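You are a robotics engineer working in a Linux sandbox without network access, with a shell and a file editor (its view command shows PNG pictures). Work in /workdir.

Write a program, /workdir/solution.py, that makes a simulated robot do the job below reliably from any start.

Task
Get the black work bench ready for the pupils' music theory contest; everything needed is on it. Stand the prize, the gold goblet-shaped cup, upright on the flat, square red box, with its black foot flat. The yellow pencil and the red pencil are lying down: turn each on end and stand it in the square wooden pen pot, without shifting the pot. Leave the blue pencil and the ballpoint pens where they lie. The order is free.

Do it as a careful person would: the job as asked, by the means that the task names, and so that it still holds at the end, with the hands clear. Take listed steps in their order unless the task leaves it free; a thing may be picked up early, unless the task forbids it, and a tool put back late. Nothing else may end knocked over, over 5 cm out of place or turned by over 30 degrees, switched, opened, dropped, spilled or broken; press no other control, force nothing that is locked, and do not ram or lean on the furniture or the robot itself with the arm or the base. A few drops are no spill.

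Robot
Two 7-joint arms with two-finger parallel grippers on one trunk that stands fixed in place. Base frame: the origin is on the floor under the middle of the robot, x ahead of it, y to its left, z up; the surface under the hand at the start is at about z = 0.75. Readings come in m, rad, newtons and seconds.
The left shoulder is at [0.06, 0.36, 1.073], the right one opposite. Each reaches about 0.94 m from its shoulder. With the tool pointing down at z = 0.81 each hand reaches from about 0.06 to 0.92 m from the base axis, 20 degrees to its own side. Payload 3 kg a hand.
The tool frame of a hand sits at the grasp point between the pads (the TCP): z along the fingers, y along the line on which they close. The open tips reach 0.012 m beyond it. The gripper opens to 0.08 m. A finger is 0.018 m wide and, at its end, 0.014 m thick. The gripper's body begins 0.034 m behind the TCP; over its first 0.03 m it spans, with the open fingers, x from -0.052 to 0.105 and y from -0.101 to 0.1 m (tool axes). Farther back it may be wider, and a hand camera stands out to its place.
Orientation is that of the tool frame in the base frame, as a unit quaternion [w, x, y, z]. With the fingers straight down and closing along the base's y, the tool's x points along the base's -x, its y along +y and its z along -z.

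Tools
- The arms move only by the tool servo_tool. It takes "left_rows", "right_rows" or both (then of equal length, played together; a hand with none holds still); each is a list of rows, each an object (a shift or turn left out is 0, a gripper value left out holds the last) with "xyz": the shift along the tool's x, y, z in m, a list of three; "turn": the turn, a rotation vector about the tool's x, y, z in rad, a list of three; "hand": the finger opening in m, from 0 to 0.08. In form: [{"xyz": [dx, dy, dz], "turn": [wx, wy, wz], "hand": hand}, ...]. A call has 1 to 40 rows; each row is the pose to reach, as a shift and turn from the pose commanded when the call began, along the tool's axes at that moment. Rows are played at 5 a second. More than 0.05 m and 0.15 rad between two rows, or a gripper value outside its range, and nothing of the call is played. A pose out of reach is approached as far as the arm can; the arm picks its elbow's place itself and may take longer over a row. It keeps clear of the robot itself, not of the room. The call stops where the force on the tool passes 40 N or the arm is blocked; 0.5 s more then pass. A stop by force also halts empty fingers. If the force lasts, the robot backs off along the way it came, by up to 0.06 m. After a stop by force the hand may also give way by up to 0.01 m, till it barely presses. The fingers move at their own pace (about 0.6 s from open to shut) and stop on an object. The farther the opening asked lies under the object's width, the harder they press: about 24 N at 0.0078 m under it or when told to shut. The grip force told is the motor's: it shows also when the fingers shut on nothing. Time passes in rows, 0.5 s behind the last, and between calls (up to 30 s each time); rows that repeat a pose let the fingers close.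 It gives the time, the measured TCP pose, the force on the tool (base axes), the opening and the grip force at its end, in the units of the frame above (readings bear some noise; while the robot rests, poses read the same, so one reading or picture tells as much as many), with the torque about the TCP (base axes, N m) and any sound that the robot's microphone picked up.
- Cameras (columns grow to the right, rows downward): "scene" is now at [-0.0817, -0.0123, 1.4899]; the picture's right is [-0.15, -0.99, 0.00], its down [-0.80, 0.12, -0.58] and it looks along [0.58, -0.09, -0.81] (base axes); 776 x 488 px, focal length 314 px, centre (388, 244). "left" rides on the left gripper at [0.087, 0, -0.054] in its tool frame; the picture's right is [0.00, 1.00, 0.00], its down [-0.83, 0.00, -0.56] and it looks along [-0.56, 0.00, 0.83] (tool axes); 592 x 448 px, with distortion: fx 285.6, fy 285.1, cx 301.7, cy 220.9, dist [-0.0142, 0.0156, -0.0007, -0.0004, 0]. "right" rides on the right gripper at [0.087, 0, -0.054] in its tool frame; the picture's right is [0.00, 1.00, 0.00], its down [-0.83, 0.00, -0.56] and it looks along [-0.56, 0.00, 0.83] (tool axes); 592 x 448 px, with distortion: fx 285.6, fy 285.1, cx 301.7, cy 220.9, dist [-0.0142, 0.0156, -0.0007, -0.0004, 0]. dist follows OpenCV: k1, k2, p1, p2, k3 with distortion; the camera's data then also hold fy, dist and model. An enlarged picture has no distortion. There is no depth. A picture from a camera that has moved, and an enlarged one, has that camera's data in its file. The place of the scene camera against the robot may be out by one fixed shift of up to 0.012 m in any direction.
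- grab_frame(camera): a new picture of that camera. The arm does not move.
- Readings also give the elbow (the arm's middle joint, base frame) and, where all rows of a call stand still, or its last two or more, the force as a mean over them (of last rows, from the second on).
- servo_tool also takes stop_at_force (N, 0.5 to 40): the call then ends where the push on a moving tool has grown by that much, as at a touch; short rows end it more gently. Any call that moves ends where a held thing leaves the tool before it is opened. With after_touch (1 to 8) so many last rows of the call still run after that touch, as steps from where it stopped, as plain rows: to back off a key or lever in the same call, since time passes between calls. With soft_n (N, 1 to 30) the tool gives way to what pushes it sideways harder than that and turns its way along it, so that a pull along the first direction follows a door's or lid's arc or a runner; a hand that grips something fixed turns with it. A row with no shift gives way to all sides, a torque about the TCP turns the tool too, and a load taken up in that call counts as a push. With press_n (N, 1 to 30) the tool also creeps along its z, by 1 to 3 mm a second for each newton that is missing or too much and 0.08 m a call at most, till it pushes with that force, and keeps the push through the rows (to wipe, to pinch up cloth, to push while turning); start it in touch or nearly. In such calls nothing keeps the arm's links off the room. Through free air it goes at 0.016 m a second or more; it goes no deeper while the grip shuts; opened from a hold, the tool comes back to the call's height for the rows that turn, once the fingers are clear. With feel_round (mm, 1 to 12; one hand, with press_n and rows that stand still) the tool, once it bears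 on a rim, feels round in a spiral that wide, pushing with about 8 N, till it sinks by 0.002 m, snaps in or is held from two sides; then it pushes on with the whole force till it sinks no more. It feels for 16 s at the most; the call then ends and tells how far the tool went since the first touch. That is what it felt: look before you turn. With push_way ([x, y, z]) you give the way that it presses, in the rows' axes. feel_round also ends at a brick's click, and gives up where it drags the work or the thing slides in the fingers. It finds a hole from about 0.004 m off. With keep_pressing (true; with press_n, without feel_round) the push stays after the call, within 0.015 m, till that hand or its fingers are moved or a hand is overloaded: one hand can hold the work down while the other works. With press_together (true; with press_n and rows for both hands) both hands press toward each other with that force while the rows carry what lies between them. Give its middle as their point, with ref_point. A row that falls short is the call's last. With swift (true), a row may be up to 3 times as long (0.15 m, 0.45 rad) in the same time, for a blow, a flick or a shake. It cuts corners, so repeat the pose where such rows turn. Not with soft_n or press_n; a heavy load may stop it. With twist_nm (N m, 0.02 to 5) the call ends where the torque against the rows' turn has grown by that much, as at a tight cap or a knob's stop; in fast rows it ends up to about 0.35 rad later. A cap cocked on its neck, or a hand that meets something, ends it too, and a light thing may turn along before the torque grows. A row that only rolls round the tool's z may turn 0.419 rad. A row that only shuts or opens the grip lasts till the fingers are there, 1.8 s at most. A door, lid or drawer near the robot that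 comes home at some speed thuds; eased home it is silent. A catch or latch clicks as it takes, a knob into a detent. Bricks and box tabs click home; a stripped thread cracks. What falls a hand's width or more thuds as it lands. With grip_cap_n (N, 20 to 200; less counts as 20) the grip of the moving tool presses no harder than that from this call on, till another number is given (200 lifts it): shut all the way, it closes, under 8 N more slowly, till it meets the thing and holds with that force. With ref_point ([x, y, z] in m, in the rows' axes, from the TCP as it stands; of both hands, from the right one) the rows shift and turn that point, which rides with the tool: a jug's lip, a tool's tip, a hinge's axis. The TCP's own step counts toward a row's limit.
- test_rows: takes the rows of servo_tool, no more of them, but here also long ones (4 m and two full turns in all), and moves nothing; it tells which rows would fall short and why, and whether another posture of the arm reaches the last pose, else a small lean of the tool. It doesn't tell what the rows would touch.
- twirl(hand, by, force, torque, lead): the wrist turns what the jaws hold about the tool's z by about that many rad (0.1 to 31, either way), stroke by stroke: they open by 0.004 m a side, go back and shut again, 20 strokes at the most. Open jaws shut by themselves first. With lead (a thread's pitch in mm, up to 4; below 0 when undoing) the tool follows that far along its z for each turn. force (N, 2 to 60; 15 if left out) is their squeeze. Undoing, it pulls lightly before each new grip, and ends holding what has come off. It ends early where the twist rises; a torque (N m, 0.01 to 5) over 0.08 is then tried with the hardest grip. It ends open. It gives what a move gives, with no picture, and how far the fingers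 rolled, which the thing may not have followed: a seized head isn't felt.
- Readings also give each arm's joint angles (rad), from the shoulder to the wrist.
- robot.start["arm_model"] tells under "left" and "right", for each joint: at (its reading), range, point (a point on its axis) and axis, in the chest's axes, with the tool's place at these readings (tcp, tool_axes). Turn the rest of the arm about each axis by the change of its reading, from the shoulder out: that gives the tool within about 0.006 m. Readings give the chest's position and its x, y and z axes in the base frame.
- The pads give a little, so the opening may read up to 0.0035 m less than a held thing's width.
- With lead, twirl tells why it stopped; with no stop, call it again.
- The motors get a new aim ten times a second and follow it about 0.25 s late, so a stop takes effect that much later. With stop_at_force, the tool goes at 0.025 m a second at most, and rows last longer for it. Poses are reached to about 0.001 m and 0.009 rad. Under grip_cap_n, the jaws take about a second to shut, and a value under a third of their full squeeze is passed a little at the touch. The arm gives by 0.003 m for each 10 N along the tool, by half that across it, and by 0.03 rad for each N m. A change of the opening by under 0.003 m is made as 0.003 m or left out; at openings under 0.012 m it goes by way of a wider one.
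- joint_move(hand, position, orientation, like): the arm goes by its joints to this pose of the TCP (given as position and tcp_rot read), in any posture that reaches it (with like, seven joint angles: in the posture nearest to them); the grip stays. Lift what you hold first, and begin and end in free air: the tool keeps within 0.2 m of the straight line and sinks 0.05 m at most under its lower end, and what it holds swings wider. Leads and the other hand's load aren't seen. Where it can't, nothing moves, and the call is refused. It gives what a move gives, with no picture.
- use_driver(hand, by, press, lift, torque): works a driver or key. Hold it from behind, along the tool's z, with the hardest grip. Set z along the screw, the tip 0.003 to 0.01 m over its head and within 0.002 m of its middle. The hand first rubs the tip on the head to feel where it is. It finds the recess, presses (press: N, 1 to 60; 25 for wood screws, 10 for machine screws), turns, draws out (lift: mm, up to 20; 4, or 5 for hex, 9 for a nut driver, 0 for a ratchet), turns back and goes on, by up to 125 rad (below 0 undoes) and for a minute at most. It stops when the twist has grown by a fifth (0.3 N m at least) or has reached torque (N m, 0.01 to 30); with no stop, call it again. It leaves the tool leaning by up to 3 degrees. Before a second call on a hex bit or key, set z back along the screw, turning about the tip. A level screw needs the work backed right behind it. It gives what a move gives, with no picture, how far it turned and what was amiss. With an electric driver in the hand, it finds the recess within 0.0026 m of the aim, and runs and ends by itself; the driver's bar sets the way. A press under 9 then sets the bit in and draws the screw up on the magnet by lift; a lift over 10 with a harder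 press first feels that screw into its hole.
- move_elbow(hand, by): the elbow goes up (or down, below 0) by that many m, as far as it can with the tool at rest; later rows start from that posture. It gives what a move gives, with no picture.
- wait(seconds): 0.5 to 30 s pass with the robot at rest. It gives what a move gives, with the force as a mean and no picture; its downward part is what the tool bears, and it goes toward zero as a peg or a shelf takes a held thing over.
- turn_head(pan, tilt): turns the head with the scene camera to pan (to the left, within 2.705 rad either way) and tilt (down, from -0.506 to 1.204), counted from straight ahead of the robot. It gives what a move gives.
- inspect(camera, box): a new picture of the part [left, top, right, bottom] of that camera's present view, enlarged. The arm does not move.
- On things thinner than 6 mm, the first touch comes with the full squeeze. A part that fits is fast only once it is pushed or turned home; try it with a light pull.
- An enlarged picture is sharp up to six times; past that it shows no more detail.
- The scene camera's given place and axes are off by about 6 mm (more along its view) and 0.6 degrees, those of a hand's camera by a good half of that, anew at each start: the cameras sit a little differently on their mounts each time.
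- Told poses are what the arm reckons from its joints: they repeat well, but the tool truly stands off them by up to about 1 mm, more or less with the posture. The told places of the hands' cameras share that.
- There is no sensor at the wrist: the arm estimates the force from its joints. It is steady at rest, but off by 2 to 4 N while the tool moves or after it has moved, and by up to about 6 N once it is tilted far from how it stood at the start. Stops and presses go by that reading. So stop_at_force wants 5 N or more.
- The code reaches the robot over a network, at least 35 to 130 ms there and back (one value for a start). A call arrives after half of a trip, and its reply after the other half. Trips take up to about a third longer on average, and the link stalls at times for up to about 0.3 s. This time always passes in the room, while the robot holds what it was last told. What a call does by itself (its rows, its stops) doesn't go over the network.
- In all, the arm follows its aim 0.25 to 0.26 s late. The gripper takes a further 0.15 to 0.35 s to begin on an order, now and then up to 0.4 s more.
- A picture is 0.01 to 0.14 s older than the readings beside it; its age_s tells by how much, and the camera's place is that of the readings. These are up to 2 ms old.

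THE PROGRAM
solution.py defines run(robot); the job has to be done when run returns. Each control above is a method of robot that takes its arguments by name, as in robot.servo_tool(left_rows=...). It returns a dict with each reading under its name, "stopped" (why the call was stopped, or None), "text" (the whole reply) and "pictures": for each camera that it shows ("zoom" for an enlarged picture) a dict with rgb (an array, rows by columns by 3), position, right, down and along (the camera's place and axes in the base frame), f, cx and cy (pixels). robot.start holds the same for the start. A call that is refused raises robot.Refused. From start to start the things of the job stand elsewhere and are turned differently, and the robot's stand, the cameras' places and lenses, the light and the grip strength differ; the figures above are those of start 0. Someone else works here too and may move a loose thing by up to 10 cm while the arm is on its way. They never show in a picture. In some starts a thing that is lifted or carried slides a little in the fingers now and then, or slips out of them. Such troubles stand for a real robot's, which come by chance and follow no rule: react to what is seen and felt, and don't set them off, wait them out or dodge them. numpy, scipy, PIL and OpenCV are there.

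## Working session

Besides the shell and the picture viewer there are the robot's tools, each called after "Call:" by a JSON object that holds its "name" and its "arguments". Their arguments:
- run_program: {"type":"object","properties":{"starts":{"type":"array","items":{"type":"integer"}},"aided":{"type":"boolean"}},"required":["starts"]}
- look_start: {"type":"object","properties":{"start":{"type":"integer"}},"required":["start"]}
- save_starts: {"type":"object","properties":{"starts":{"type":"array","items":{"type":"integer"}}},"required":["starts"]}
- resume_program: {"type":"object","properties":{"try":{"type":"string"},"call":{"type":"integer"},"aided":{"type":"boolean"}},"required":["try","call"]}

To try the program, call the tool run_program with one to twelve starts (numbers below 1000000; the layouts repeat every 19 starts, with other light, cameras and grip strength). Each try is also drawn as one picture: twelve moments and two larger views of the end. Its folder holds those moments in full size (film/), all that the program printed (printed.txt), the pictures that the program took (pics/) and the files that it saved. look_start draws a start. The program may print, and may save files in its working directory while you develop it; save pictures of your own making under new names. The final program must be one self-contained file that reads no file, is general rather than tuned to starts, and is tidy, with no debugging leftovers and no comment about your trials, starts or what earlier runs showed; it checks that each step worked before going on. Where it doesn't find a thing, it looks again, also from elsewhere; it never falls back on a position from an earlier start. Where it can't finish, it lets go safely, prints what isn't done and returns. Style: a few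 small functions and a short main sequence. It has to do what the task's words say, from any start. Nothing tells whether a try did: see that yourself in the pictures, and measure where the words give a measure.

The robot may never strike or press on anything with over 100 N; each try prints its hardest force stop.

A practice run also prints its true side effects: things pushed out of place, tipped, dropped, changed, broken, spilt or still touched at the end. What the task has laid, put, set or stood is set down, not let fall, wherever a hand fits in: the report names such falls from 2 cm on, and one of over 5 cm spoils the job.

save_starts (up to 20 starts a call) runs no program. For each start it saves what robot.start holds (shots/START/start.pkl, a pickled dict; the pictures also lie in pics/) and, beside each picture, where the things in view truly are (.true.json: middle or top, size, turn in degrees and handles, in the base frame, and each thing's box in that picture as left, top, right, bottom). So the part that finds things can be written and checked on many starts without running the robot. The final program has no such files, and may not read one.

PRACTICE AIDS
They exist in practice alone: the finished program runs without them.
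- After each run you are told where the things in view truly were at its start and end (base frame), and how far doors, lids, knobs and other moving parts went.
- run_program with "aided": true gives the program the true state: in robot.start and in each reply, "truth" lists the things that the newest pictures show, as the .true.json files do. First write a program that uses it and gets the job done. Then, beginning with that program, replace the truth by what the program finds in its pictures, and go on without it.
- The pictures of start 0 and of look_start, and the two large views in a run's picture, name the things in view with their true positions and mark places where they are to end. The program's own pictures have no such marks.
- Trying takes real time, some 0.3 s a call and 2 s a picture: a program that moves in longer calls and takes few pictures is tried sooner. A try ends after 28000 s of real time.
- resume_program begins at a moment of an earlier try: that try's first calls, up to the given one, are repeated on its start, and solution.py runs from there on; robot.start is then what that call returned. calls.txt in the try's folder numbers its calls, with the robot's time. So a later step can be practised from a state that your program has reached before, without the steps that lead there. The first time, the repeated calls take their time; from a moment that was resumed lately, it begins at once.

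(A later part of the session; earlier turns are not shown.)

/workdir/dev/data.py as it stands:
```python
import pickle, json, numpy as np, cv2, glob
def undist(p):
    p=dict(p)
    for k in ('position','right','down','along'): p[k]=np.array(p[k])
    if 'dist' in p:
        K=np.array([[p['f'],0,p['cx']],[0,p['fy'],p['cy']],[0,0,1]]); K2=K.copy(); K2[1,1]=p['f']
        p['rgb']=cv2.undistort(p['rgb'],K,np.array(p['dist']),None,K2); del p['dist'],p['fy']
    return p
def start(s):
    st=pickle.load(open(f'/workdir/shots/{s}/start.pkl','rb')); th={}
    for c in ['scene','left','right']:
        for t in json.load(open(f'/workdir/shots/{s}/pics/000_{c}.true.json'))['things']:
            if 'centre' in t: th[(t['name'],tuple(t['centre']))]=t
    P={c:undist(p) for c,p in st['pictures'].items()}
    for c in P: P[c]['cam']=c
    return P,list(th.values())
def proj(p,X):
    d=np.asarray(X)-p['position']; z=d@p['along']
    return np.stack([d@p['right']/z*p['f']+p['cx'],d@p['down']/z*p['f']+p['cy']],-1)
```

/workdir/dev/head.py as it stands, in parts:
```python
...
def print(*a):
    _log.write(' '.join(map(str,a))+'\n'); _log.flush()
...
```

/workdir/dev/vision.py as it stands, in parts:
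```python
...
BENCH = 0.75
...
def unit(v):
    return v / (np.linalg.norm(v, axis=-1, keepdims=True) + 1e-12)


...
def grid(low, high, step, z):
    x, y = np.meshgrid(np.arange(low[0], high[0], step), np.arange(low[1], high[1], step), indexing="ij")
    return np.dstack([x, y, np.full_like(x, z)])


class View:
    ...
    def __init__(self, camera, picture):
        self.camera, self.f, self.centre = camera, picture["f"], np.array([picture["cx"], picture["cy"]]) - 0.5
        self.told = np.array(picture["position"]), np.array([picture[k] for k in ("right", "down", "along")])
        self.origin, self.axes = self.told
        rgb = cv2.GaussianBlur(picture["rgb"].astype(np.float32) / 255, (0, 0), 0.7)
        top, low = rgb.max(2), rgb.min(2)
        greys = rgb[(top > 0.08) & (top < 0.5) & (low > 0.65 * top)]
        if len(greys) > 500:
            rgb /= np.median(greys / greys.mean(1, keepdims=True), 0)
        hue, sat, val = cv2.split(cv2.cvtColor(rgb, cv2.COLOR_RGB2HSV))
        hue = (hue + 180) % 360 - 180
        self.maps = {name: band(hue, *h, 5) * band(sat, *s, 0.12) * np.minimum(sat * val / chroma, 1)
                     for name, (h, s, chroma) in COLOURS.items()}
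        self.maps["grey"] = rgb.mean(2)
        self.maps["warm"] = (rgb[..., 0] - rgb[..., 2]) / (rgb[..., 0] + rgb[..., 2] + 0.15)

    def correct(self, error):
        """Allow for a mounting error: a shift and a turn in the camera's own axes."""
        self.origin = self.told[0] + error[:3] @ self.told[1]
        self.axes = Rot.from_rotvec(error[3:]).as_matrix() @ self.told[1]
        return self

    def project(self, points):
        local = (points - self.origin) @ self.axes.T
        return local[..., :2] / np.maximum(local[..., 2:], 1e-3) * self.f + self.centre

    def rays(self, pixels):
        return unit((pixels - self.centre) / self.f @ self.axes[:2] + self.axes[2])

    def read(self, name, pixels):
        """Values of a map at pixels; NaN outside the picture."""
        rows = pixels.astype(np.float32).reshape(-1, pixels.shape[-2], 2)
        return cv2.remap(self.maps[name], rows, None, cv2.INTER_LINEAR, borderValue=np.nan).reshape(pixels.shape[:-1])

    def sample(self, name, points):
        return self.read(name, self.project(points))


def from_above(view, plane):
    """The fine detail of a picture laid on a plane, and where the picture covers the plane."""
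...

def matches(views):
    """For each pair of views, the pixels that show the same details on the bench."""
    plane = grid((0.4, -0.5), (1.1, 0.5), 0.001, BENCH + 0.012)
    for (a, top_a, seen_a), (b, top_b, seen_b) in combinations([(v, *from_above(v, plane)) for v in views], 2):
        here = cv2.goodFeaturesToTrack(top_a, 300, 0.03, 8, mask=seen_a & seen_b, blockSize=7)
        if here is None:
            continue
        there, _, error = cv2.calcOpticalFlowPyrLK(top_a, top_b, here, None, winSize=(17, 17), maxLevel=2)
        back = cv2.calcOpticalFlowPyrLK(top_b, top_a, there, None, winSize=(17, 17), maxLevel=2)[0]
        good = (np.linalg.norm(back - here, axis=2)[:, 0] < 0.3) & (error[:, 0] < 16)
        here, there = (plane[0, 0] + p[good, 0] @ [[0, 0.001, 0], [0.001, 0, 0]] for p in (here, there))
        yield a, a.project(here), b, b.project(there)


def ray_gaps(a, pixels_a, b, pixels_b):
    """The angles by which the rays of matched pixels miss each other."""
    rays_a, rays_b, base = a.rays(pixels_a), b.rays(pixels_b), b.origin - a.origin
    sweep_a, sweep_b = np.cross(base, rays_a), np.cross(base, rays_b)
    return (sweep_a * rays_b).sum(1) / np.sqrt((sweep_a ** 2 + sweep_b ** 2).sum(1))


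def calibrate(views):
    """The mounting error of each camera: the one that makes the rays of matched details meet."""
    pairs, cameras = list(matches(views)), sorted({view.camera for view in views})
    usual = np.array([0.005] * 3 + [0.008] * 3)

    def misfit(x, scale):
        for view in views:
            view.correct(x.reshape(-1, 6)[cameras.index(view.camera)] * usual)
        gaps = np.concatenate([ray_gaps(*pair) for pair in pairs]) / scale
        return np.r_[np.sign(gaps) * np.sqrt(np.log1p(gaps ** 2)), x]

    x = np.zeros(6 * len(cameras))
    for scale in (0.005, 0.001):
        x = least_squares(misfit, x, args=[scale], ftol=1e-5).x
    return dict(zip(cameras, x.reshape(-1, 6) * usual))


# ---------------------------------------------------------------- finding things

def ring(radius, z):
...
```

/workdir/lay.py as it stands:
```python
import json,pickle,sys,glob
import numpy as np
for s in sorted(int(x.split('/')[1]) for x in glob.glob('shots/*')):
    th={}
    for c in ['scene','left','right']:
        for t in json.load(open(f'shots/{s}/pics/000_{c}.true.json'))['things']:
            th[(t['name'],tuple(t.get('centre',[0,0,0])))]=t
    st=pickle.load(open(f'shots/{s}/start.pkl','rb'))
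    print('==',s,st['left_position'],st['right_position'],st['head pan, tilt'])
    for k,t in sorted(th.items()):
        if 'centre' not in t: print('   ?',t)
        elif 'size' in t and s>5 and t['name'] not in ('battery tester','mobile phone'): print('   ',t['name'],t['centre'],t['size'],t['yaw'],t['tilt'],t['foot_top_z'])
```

```bash
cd /workdir && python3 - <<'EOF'
s=open('dev/vision.py').read()
s=s.replace('''        self.maps["warm"]''','''        self.maps["clutter"] = np.maximum(sat * val / 0.15, (val - np.median(val)) / 0.35)
        self.maps["warm"]''')
a=s.index('def matches'); b=s.index('# ---------------------------------------------------------------- finding')
s=s[:a]+'''def matches(views):
    """For each pair of views, the pixels that show the same details, and which of them are bare bench."""
    plane = grid((0.35, -0.5), (1.1, 0.5), 0.001, BENCH + 0.008)
    clutter = np.fmin.reduce([view.sample("clutter", plane) for view in views])
    bare = cv2.dilate(np.nan_to_num(clutter), np.ones((41, 41))) < 0.5
    for (a, top_a, seen_a), (b, top_b, seen_b) in combinations([(v, *from_above(v, plane)) for v in views], 2):
        here = cv2.goodFeaturesToTrack(top_a, 300, 0.03, 8, mask=seen_a & seen_b, blockSize=7)
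        if here is None:
            continue
        there, _, error = cv2.calcOpticalFlowPyrLK(top_a, top_b, here, None, winSize=(17, 17), maxLevel=2)
        back = cv2.calcOpticalFlowPyrLK(top_b, top_a, there, None, winSize=(17, 17), maxLevel=2)[0]
        good = (np.linalg.norm(back - here, axis=2)[:, 0] < 0.3) & (error[:, 0] < 16)
        here, there = here[good, 0, ::-1], there[good, 0, ::-1]
        yield (a, a.project(plane[0, 0] + here @ np.eye(2, 3) / 1000),
               b, b.project(plane[0, 0] + there @ np.eye(2, 3) / 1000), bare[tuple(here.astype(int).T)])


def match_errors(a, pixels_a, b, pixels_b, bare):
    """How far the rays of matched pixels miss each other; for bare bench also on the bench's plane."""
    rays_a, rays_b = a.rays(pixels_a), b.rays(pixels_b)
    apart = a.origin + rays_a * (BENCH - a.origin[2]) / rays_a[:, 2:] - b.origin - rays_b * (BENCH - b.origin[2]) / rays_b[:, 2:]
    return np.r_[unit(np.cross(rays_a, rays_b)) @ (b.origin - a.origin), apart[bare, :2].ravel()]


def calibrate(views):
    """The mounting error of each camera: the one that makes the rays of matched details meet."""
    pairs, cameras = list(matches(views)), sorted({view.camera for view in views})
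    usual = np.array([0.004, 0.004, 0.008, 0.008, 0.008, 0.008])

    def misfit(x, scale):
        for view in views:
            view.correct(x.reshape(-1, 6)[cameras.index(view.camera)] * usual)
        errors = np.concatenate([match_errors(*pair) for pair in pairs]) / scale
        return np.r_[np.sign(errors) * np.sqrt(np.log1p(errors ** 2)), x]

    x = np.zeros(6 * len(cameras))
    for scale in (0.003, 0.0006):
        x = least_squares(misfit, x, args=[scale], ftol=1e-5).x
    print('bare',sum(p[4].sum() for p in pairs),'of',sum(len(p[4]) for p in pairs))
    return dict(zip(cameras, x.reshape(-1, 6) * usual))


'''+s[b:]
open('dev/vision.py','w').write(s)
EOF
python3 dev/t1.py | grep -v -e "  red" | sed 's/array//g' | cut -c1-210
```

```text
bare 1346 of 1677
12 2.3s ('left', ([ 0.6, -1.4, -3.1]), ([-0.2, -0.2, -0.2])) ('right', ([-0.1,  4.3, -8.1]), ([-0.2,  0.3, -0.2])) ('scene', ([  4. ,   1.1, -17. ]), ([ 0.5, -0.8, -0.5]))
   cup trophy | all [-1.4 -0.2] 9.3 q59/25/4/0/41/62/68/12/61 0.7s | l [-2.6 -4. ] 13.0 q | r [-1.5  0. ] 23.1 q | s [ 3.1 -0.8] -3.4 q
   medal box | all [-1.5  1.6] -0.9 q69/22/0/44/70/62/71/50/75 0.7s | l [-1.8  2.3] -2.1 q | r [-1.7  1.3] -0.7 q | s [-1.3  2.3] -0.6 q
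   pen pot | all [-0.4 -0.8] 0.4 q76/81/59/59/44/81/57/57/45 0.8s | l [-0.7  2.5] -0.1 q | r [-0.3 -1.2] 0.6 q | s [ 4.  -1.3] -1.7 q
   yellow [10.7 -0.5 -1.2] yaw 0.1 dz -1.7 97/97/99/92/99/99/70/98/97 2.2s
bare 477 of 1146
11 1.2s ('left', ([ 0.9,  0.6, -0.9]), ([-0.6,  0.1,  0.1])) ('right', ([2.9, 0.6, 3.7]), ([-0.3, -0.1,  0.2])) ('scene', ([ 2.5, -4.7,  6. ]), ([ 0.1, -0.3, -0.4]))
   cup trophy | all [ 0.3 -0.3] -39.4 q51/63/34/62/60/55/69 0.6s | l [ 0.6 -0.9] -20.3 q | r [0.  0.1] -32.6 q | s [ 1.2 -1.1] -41.6 q | cup [ 0.4 -0.3] q68 | cup2 [ 0.6 -0.4] q57
   medal box | all [-0.2  1.4] -0.4 q60/29/0/76/0/66/61 0.5s | l [0.1 2.3] -1.5 q | r [0.1 0.8] 0.3 q | s [-0.6  1.6] -1.9 q
   pen pot | all [-0.4 -0.3] 0.6 q60/58/82/62/59/57/76 0.6s | l [-0.4  1.2] 0.2 q | r [-0.2 -2.1] 1.1 q | s [-0.7  1.3] 1.1 q
   yellow [ 9.5 -1.1  0.1] yaw 0.3 dz -0.6 100/99/96/78/90/99/81 1.2s
bare 715 of 1259
2 1.3s ('left', ([  2.2,  -0.9, -11.8]), ([-0.3,  0. ,  0.3])) ('right', ([-2.8,  0.2,  8.5]), ([-0.2, -0.4, -0. ])) ('scene', ([-1.6,  0.1, -3.2]), ([ 0.2, -0.1,  0.2]))
   cup trophy | all [ 0.7 -2.9] 28.4 q62/46/45/39/49/70/61 0.7s | l [ 0.8 -3.7] -35.5 q | r [0.1 1.4] -40.4 q | s [-0.2 -3.3] -23.2 q | cup [39.6 23.5] q14 | cup2 [ 1.1 -0.9] q71
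   medal box | all [0.4 1.1] -0.1 q63/87/72/52/72/83/64 0.6s | l [-0.1  1.5] -0.4 q | r [1.  0.2] 0.2 q | s [-1.9  2.9] -1.2 q
   pen pot | all [-0.1  1.7] 0.2 q76/63/78/44/30/76/67 0.6s | l [0.3 2.9] -0.6 q | r [-0.3 -1. ] 1.2 q | s [-0.5  2. ] 2.0 q
   yellow [ 9.7 -0.7 -0.3] yaw 0.2 dz 0.3 100/99/98/99/99/99/87 1.4s
bare 417 of 1195
4 1.4s ('left', ([0.4, 1.3, 2.4]), ([-0.1,  0.3, -0.1])) ('right', ([2.1, 0.6, 1. ]), ([ 0.4,  0.3, -0.5])) ('scene', ([-7. , -9.8,  3.1]), ([-0.2, -0.1,  0.1]))
   cup trophy | all [-1.7  0.6] 15.4 q34/62/19/67/65/79/74 0.6s | l [-2.  -2.8] -6.9 q | r [-1.7  0.9] -14.4 q | s [2.1 1.1] -21.6 q | cup [-1.1  0.8] q61 | cup2 [-1.7  1.1] q67
   medal box | all [-0.5  3.6] -0.3 q71/61/23/61/0/75/65 0.6s | l [-0.5  3.8] -0.8 q | r [-0.6  2.6] -0.2 q | s [-0.6  4.9] 0.3 q
   pen pot | all [0.  0.6] -0.1 q69/67/84/57/61/86/73 0.6s | l [0.2 1.1] -0.1 q | r [-0.5 -0.9] 0.8 q | s [ 0.6 -0.2] -3.0 q
   yellow [ 9.1 -1.5  0.7] yaw 0.2 dz -0.4 99/100/97/74/97/99/88 1.4s
bare 681 of 1281
7 1.4s ('left', ([2. , 0.8, 7.4]), ([-0.1,  0.3, -0. ])) ('right', ([-0.3, -0.1,  0.2]), ([-0.4, -0.4, -0.1])) ('scene', ([ -1.2,  -5.6, -19.1]), ([-0., -0.,  0.]))
   cup trophy | all [-2.4 -0.9] -39.3 q37/36/12/56/23/46/64 0.7s | l [-3.8 -3. ] 39.1 q | r [-1.3 -0.8] 30.9 q | s [ 1.  -0.2] -34.0 q | cup [141.4 -96.2] q28 | cup2 [ 0.4 -0.1] q45
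   medal box | all [-0.1  1.6] -0.6 q63/47/0/63/0/73/64 0.6s | l [-1.   0.6] -1.3 q | r [0.1 1.2] -0.2 q | s [1.2 2.4] -0.6 q
   pen pot | all [-0.1  1. ] 0.5 q74/65/74/74/56/74/76 0.6s | l [-0.   2.2] 0.2 q | r [ 0.1 -0.7] 1.2 q | s [ 0.9 -1. ] -3.0 q
   yellow [10.9 -0.5 -0.7] yaw 0.1 dz -1.3 99/100/99/99/99/98/82 1.5s
bare 458 of 1022
10 1.5s ('left', ([ 1.8,  2.6, -7.5]), ([ 0. , -0.3,  0.1])) ('right', ([-0.3, -0.5,  7.9]), ([0.1, 0.1, 0.6])) ('scene', ([-5.3, -2.7,  6.3]), ([ 0.1,  0.3, -0.2]))
   cup trophy | all [-0.   1.4] -27.0 q50/68/57/48/37/37/59 0.5s | l [-0.1  0.8] 19.6 q | r [-0.1  2.4] 15.3 q | s [2.5 0.1] 28.7 q | cup [ 1.8 -0.3] q60 | cup2 [ 1.2 -0.2] q68
   medal box | all [0.3 1.7] -0.2 q67/74/82/74/84/70/55 0.5s | l [0.5 2.5] 0.2 q | r [2.2 2.1] -0.0 q | s [ 0.4 -3.2] -0.5 q
   pen pot | all [-0.1  3.1] 1.5 q73/73/52/37/50/49/29 0.5s | l [-1.1  3.4] 0.7 q | r [-0.3 -4.7] 1.9 q | s [6.4 7.6] 10.5 q
   yellow [ 9.1  1.2 -1.4] yaw 0.6 dz -0.1 98/99/96/82/91/99/55 1.3s
bare 656 of 946
12 1.4s ('left', ([ 0.4, -1.6, -2.1]), ([-0.2, -0.2, -0.2])) ('right', ([-0.2,  4.5, -7.6]), ([-0.2,  0.3, -0.2])) ('scene', ([  5.8,  -0.8, -14.4]), ([ 0.6, -0.7, -0.4]))
   cup trophy | all [-1.  -0.5] -15.6 q47/42/24/58/64/60/60 0.5s | l [-1.1 -3.6] 32.7 q | r [-1.2 -0.1] 27.5 q | s [ 0.3 -1.7] 5.7 q | cup [ 0.5 -0.1] q66 | cup2 [ 1.4 -0.5] q51
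   medal box | all [-1.6  1.8] -1.2 q27/60/21/68/0/59/46 0.6s | l [-1.5  2.1] -1.8 q | r [-4.1 -1.9] 0.2 q | s [-2.6  6.4] -0.4 q
   pen pot | all [-0.1 -1.6] -0.3 q49/56/75/61/65/84/56 0.5s | l [-0.1  2.5] -0.5 q | r [-0.4 -2.1] 0.0 q | s [-4.3 -3.4] -1.0 q
   yellow [ 9.7 -0.8 -0.5] yaw 0.0 dz -0.2 99/99/95/96/93/97/41 1.3s
```

```bash
cd /workdir && grep -v TRUTH runs/005_start12/log.txt | cut -c1-250 | sed -n 9,42p; head -c 1500 runs/005_start12/calls.txt
```

```text
23.3 right creep [ 0.6399 -0.3184  0.9609] stop stopped in row 18 (right hand): the force on the tool changed by as much as F [1.2, 1.4, -0.9] w 0.0681 30.3 q [0.002, 0.23, 0.072, 2.07, -0.021, 0.843, 0.086]
24.9 right grip 0.08 stop  F [1.0, 1.0, 1.4] w 0.08 0.1 q [0.002, 0.23, 0.072, 2.07, -0.021, 0.843, 0.086]
26.6 right  [ 0.64  -0.319  1.1  ] err [-0.2 -0.4  0.2] 0.0 stop  F [1.0, 0.6, 2.1] w 0.08 0.0 q [0.0, 0.08, 0.072, 1.892, -0.005, 1.169, 0.073]
1 2.4 s servo_tool
2 5.0 s servo_tool
3 5.0 s grab_frame
4 5.1 s grab_frame
5 7.1 s servo_tool
6 7.2 s grab_frame
7 10.2 s servo_tool
8 12.3 s servo_tool
9 13.9 s servo_tool
10 13.9 s grab_frame
11 18.0 s servo_tool
12 18.0 s grab_frame
13 19.0 s servo_tool
14 23.3 s servo_tool
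15 24.9 s servo_tool
16 26.6 s servo_tool
17 26.7 s grab_frame
```

```bash
cd /workdir && cut -c1-200 runs/005_start12/log.txt | head -16; grep -v TRUTH runs/004_start11/log.txt | cut -c1-220 | sed 's/stopped in row//; s/the force on the tool//' | tail -30; python3 lay.py 2>/dev/null | head -24
```

```text
2.4 left  [0.5  0.4  1.15] err [-0.6  0.4 -0.1] 0.11 stop  F [1.8, -0.1, -0.3] w 0.08 0.1 q [0.016, -0.372, -0.094, 2.255, -0.037, 1.255, -0.063]
5.0 right  [ 0.5  -0.15  1.15] err [ 0.1 -0.2  0.1] 0.11 stop  F [1.0, 1.3, 0.7] w 0.08 0.1 q [0.206, -0.234, 0.22, 2.117, 0.052, 1.253, 0.403]
   TRUTH right  cupy[0.519, -0.112, 0.85] y-153 t0 medx[0.64, -0.319, 0.767] y-131 t0 penl[0.81, 0.152, 0.754] y-6 t30 penl[0.81, 0.117, 0.754] y-2 t30 pent[0.64, 0.03, 0.795] y0 t0
   TRUTH scene  cupy[0.519, -0.112, 0.85] y-153 t0 medx[0.64, -0.319, 0.767] y-131 t0 penl[0.81, 0.152, 0.754] y-6 t30 penl[0.81, 0.117, 0.754] y-2 t30 pent[0.64, 0.03, 0.795] y0 t0
7.1 right  [ 0.519 -0.112  0.98 ] err [-0.3  0.7  0.2] 0.16 stop  F [1.8, -0.5, 0.4] w 0.08 0.1 q [0.229, 0.042, 0.269, 2.271, -0.016, 0.833, 0.508]
   TRUTH right cup2 cupy[0.519, -0.112, 0.85] y-153 t0 medx[0.64, -0.319, 0.767] y-131 t0 penl[0.81, 0.152, 0.754] y-6 t30 penl[0.81, 0.117, 0.754] y-2 t30 pent[0.64, 0.03, 0.795] y0 t0
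10.2 right  [ 0.519 -0.112  0.926] err [ 0.2  0.  -0.5] 0.16 stop  F [-0.4, -0.3, 0.5] w 0.08 0.0 q [0.234, 0.141, 0.262, 2.309, -0.058, 0.698, 0.536]
12.3 right grip 0.061 stop  F [-0.2, -1.6, 1.9] w 0.0681 31.2 q [0.234, 0.138, 0.262, 2.316, -0.059, 0.684, 0.538]
13.9 right lift [ 0.519 -0.112  0.98 ] err [ 0.6 -0.1  0.9] 0.11 stop  F [0.4, -1.2, -1.9] w 0.0681 30.9 q [0.229, 0.042, 0.267, 2.269, -0.014, 0.833, 0.504]
   TRUTH right held cupy[0.519, -0.112, 0.905] y-153 t0 medx[0.64, -0.319, 0.767] y-131 t0 penl[0.81, 0.152, 0.754] y-6 t30 penl[0.81, 0.117, 0.754] y-2 t30 pent[0.64, 0.03, 0.795] y0 t0
18.0 right carry [ 0.64  -0.319  0.98 ] err [ 0.1 -0.4 -0.8] 0.11 stop  F [-0.6, 1.4, -2.3] w 0.0681 31.2 q [0.0, 0.204, 0.072, 2.054, -0.017, 0.887, 0.082]
   TRUTH right overbox cupy[0.639, -0.319, 0.903] y-153 t0 medx[0.64, -0.319, 0.767] y-131 t0 penl[0.81, 0.152, 0.754] y-6 t30 penl[0.81, 0.117, 0.754] y-2 t30
19.0 right carry [ 0.64  -0.319  0.975] err [ 0.1  0.8 -0.5] 0.11 stop  F [1.4, 0.1, -2.4] w 0.0681 31.0 q [0.002, 0.209, 0.073, 2.058, -0.019, 0.876, 0.086]
23.3 right creep [ 0.6399 -0.3184  0.9609] stop stopped in row 18 (right hand): the force on the tool changed by as much as F [1.2, 1.4, -0.9] w 0.0681 30.3 q [0.002, 0.23, 0.072, 2.07, -0.021, 0.843,
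24.9 right grip 0.08 stop  F [1.0, 1.0, 1.4] w 0.08 0.1 q [0.002, 0.23, 0.072, 2.07, -0.021, 0.843, 0.086]
26.6 right  [ 0.64  -0.319  1.1  ] err [-0.2 -0.4  0.2] 0.0 stop  F [1.0, 0.6, 2.1] w 0.08 0.0 q [0.0, 0.08, 0.072, 1.892, -0.005, 1.169, 0.073]
== 0 [0.6138, 0.2515, 1.0596] [0.4889, -0.2413, 1.0536] [-0.148, 0.949]
== 1 [0.4604, 0.2371, 1.1124] [0.6692, -0.1507, 1.1174] [-0.035, 0.859]
== 2 [0.5157, 0.265, 1.0264] [0.5247, -0.2318, 1.0747] [-0.272, 0.808]
== 3 [0.6483, 0.2595, 1.025] [0.5237, -0.2034, 1.0805] [-0.183, 0.801]
== 4 [0.4526, 0.2455, 1.0896] [0.5285, -0.2079, 1.1048] [0.005, 0.784]
== 5 [0.4837, 0.2598, 1.1081] [0.5188, -0.1771, 1.0981] [0.01, 0.902]
== 6 [0.5675, 0.1918, 1.0231] [0.6088, -0.3116, 1.1224] [-0.127, 0.717]
    air conditioner remote [0.82, 0.04, 0.761] [0.068, 0.165, 0.022] -90.0 0 [0.75, 0.772]
    cup trophy [0.559, -0.191, 0.85] [0.072, 0.072, 0.2] 151.0 0 [0.75, 0.95]
    medal box [0.667, -0.356, 0.767] [0.09, 0.09, 0.035] 124.0 0 [0.75, 0.785]
   ? {'name': 'pen pot', 'top': [0.64, 0.13, 0.755], 'size': [0.074, 0.074], 'yaw': 0.0}
    pen pot [0.64, 0.13, 0.795] [0.085, 0.085, 0.09] 0.0 0 [0.75, 0.84]
    pencil [0.81, 0.182, 0.754] [0.16, 0.007, 0.008] 2.0 30 [0.748, 0.759]
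    pencil [0.81, 0.217, 0.754] [0.16, 0.007, 0.008] -2.0 30 [0.748, 0.759]
    pencil [0.81, 0.252, 0.754] [0.16, 0.007, 0.008] -6.0 30 [0.748, 0.759]
== 7 [0.5876, 0.2664, 1.0654] [0.5355, -0.3309, 1.1235] [0.002, 0.925]
    cup trophy [0.422, -0.07, 0.85] [0.072, 0.072, 0.2] -131.0 0 [0.75, 0.95]
    medal box [0.584, -0.435, 0.767] [0.09, 0.09, 0.035] -167.0 0 [0.75, 0.785]
   ? {'name': 'pen pot', 'top': [0.54, 0.03, 0.755], 'size': [0.074, 0.074], 'yaw': 0.0}
    pen pot [0.54, 0.03, 0.795] [0.085, 0.085, 0.09] 0.0 0 [0.75, 0.84]
    pencil [0.71, 0.082, 0.754] [0.16, 0.007, 0.008] 2.0 30 [0.748, 0.759]
    pencil [0.71, 0.117, 0.754] [0.16, 0.007, 0.008] -2.0 30 [0.748, 0.759]
    pencil [0.71, 0.152, 0.754] [0.16, 0.007, 0.008] -6.0 30 [0.748, 0.759]
== 8 [0.6429, 0.2692, 1.0995] [0.5125, -0.242, 1.0326] [-0.281, 0.838]grep: runs/004_start11/log.txt: No such file or directory
```

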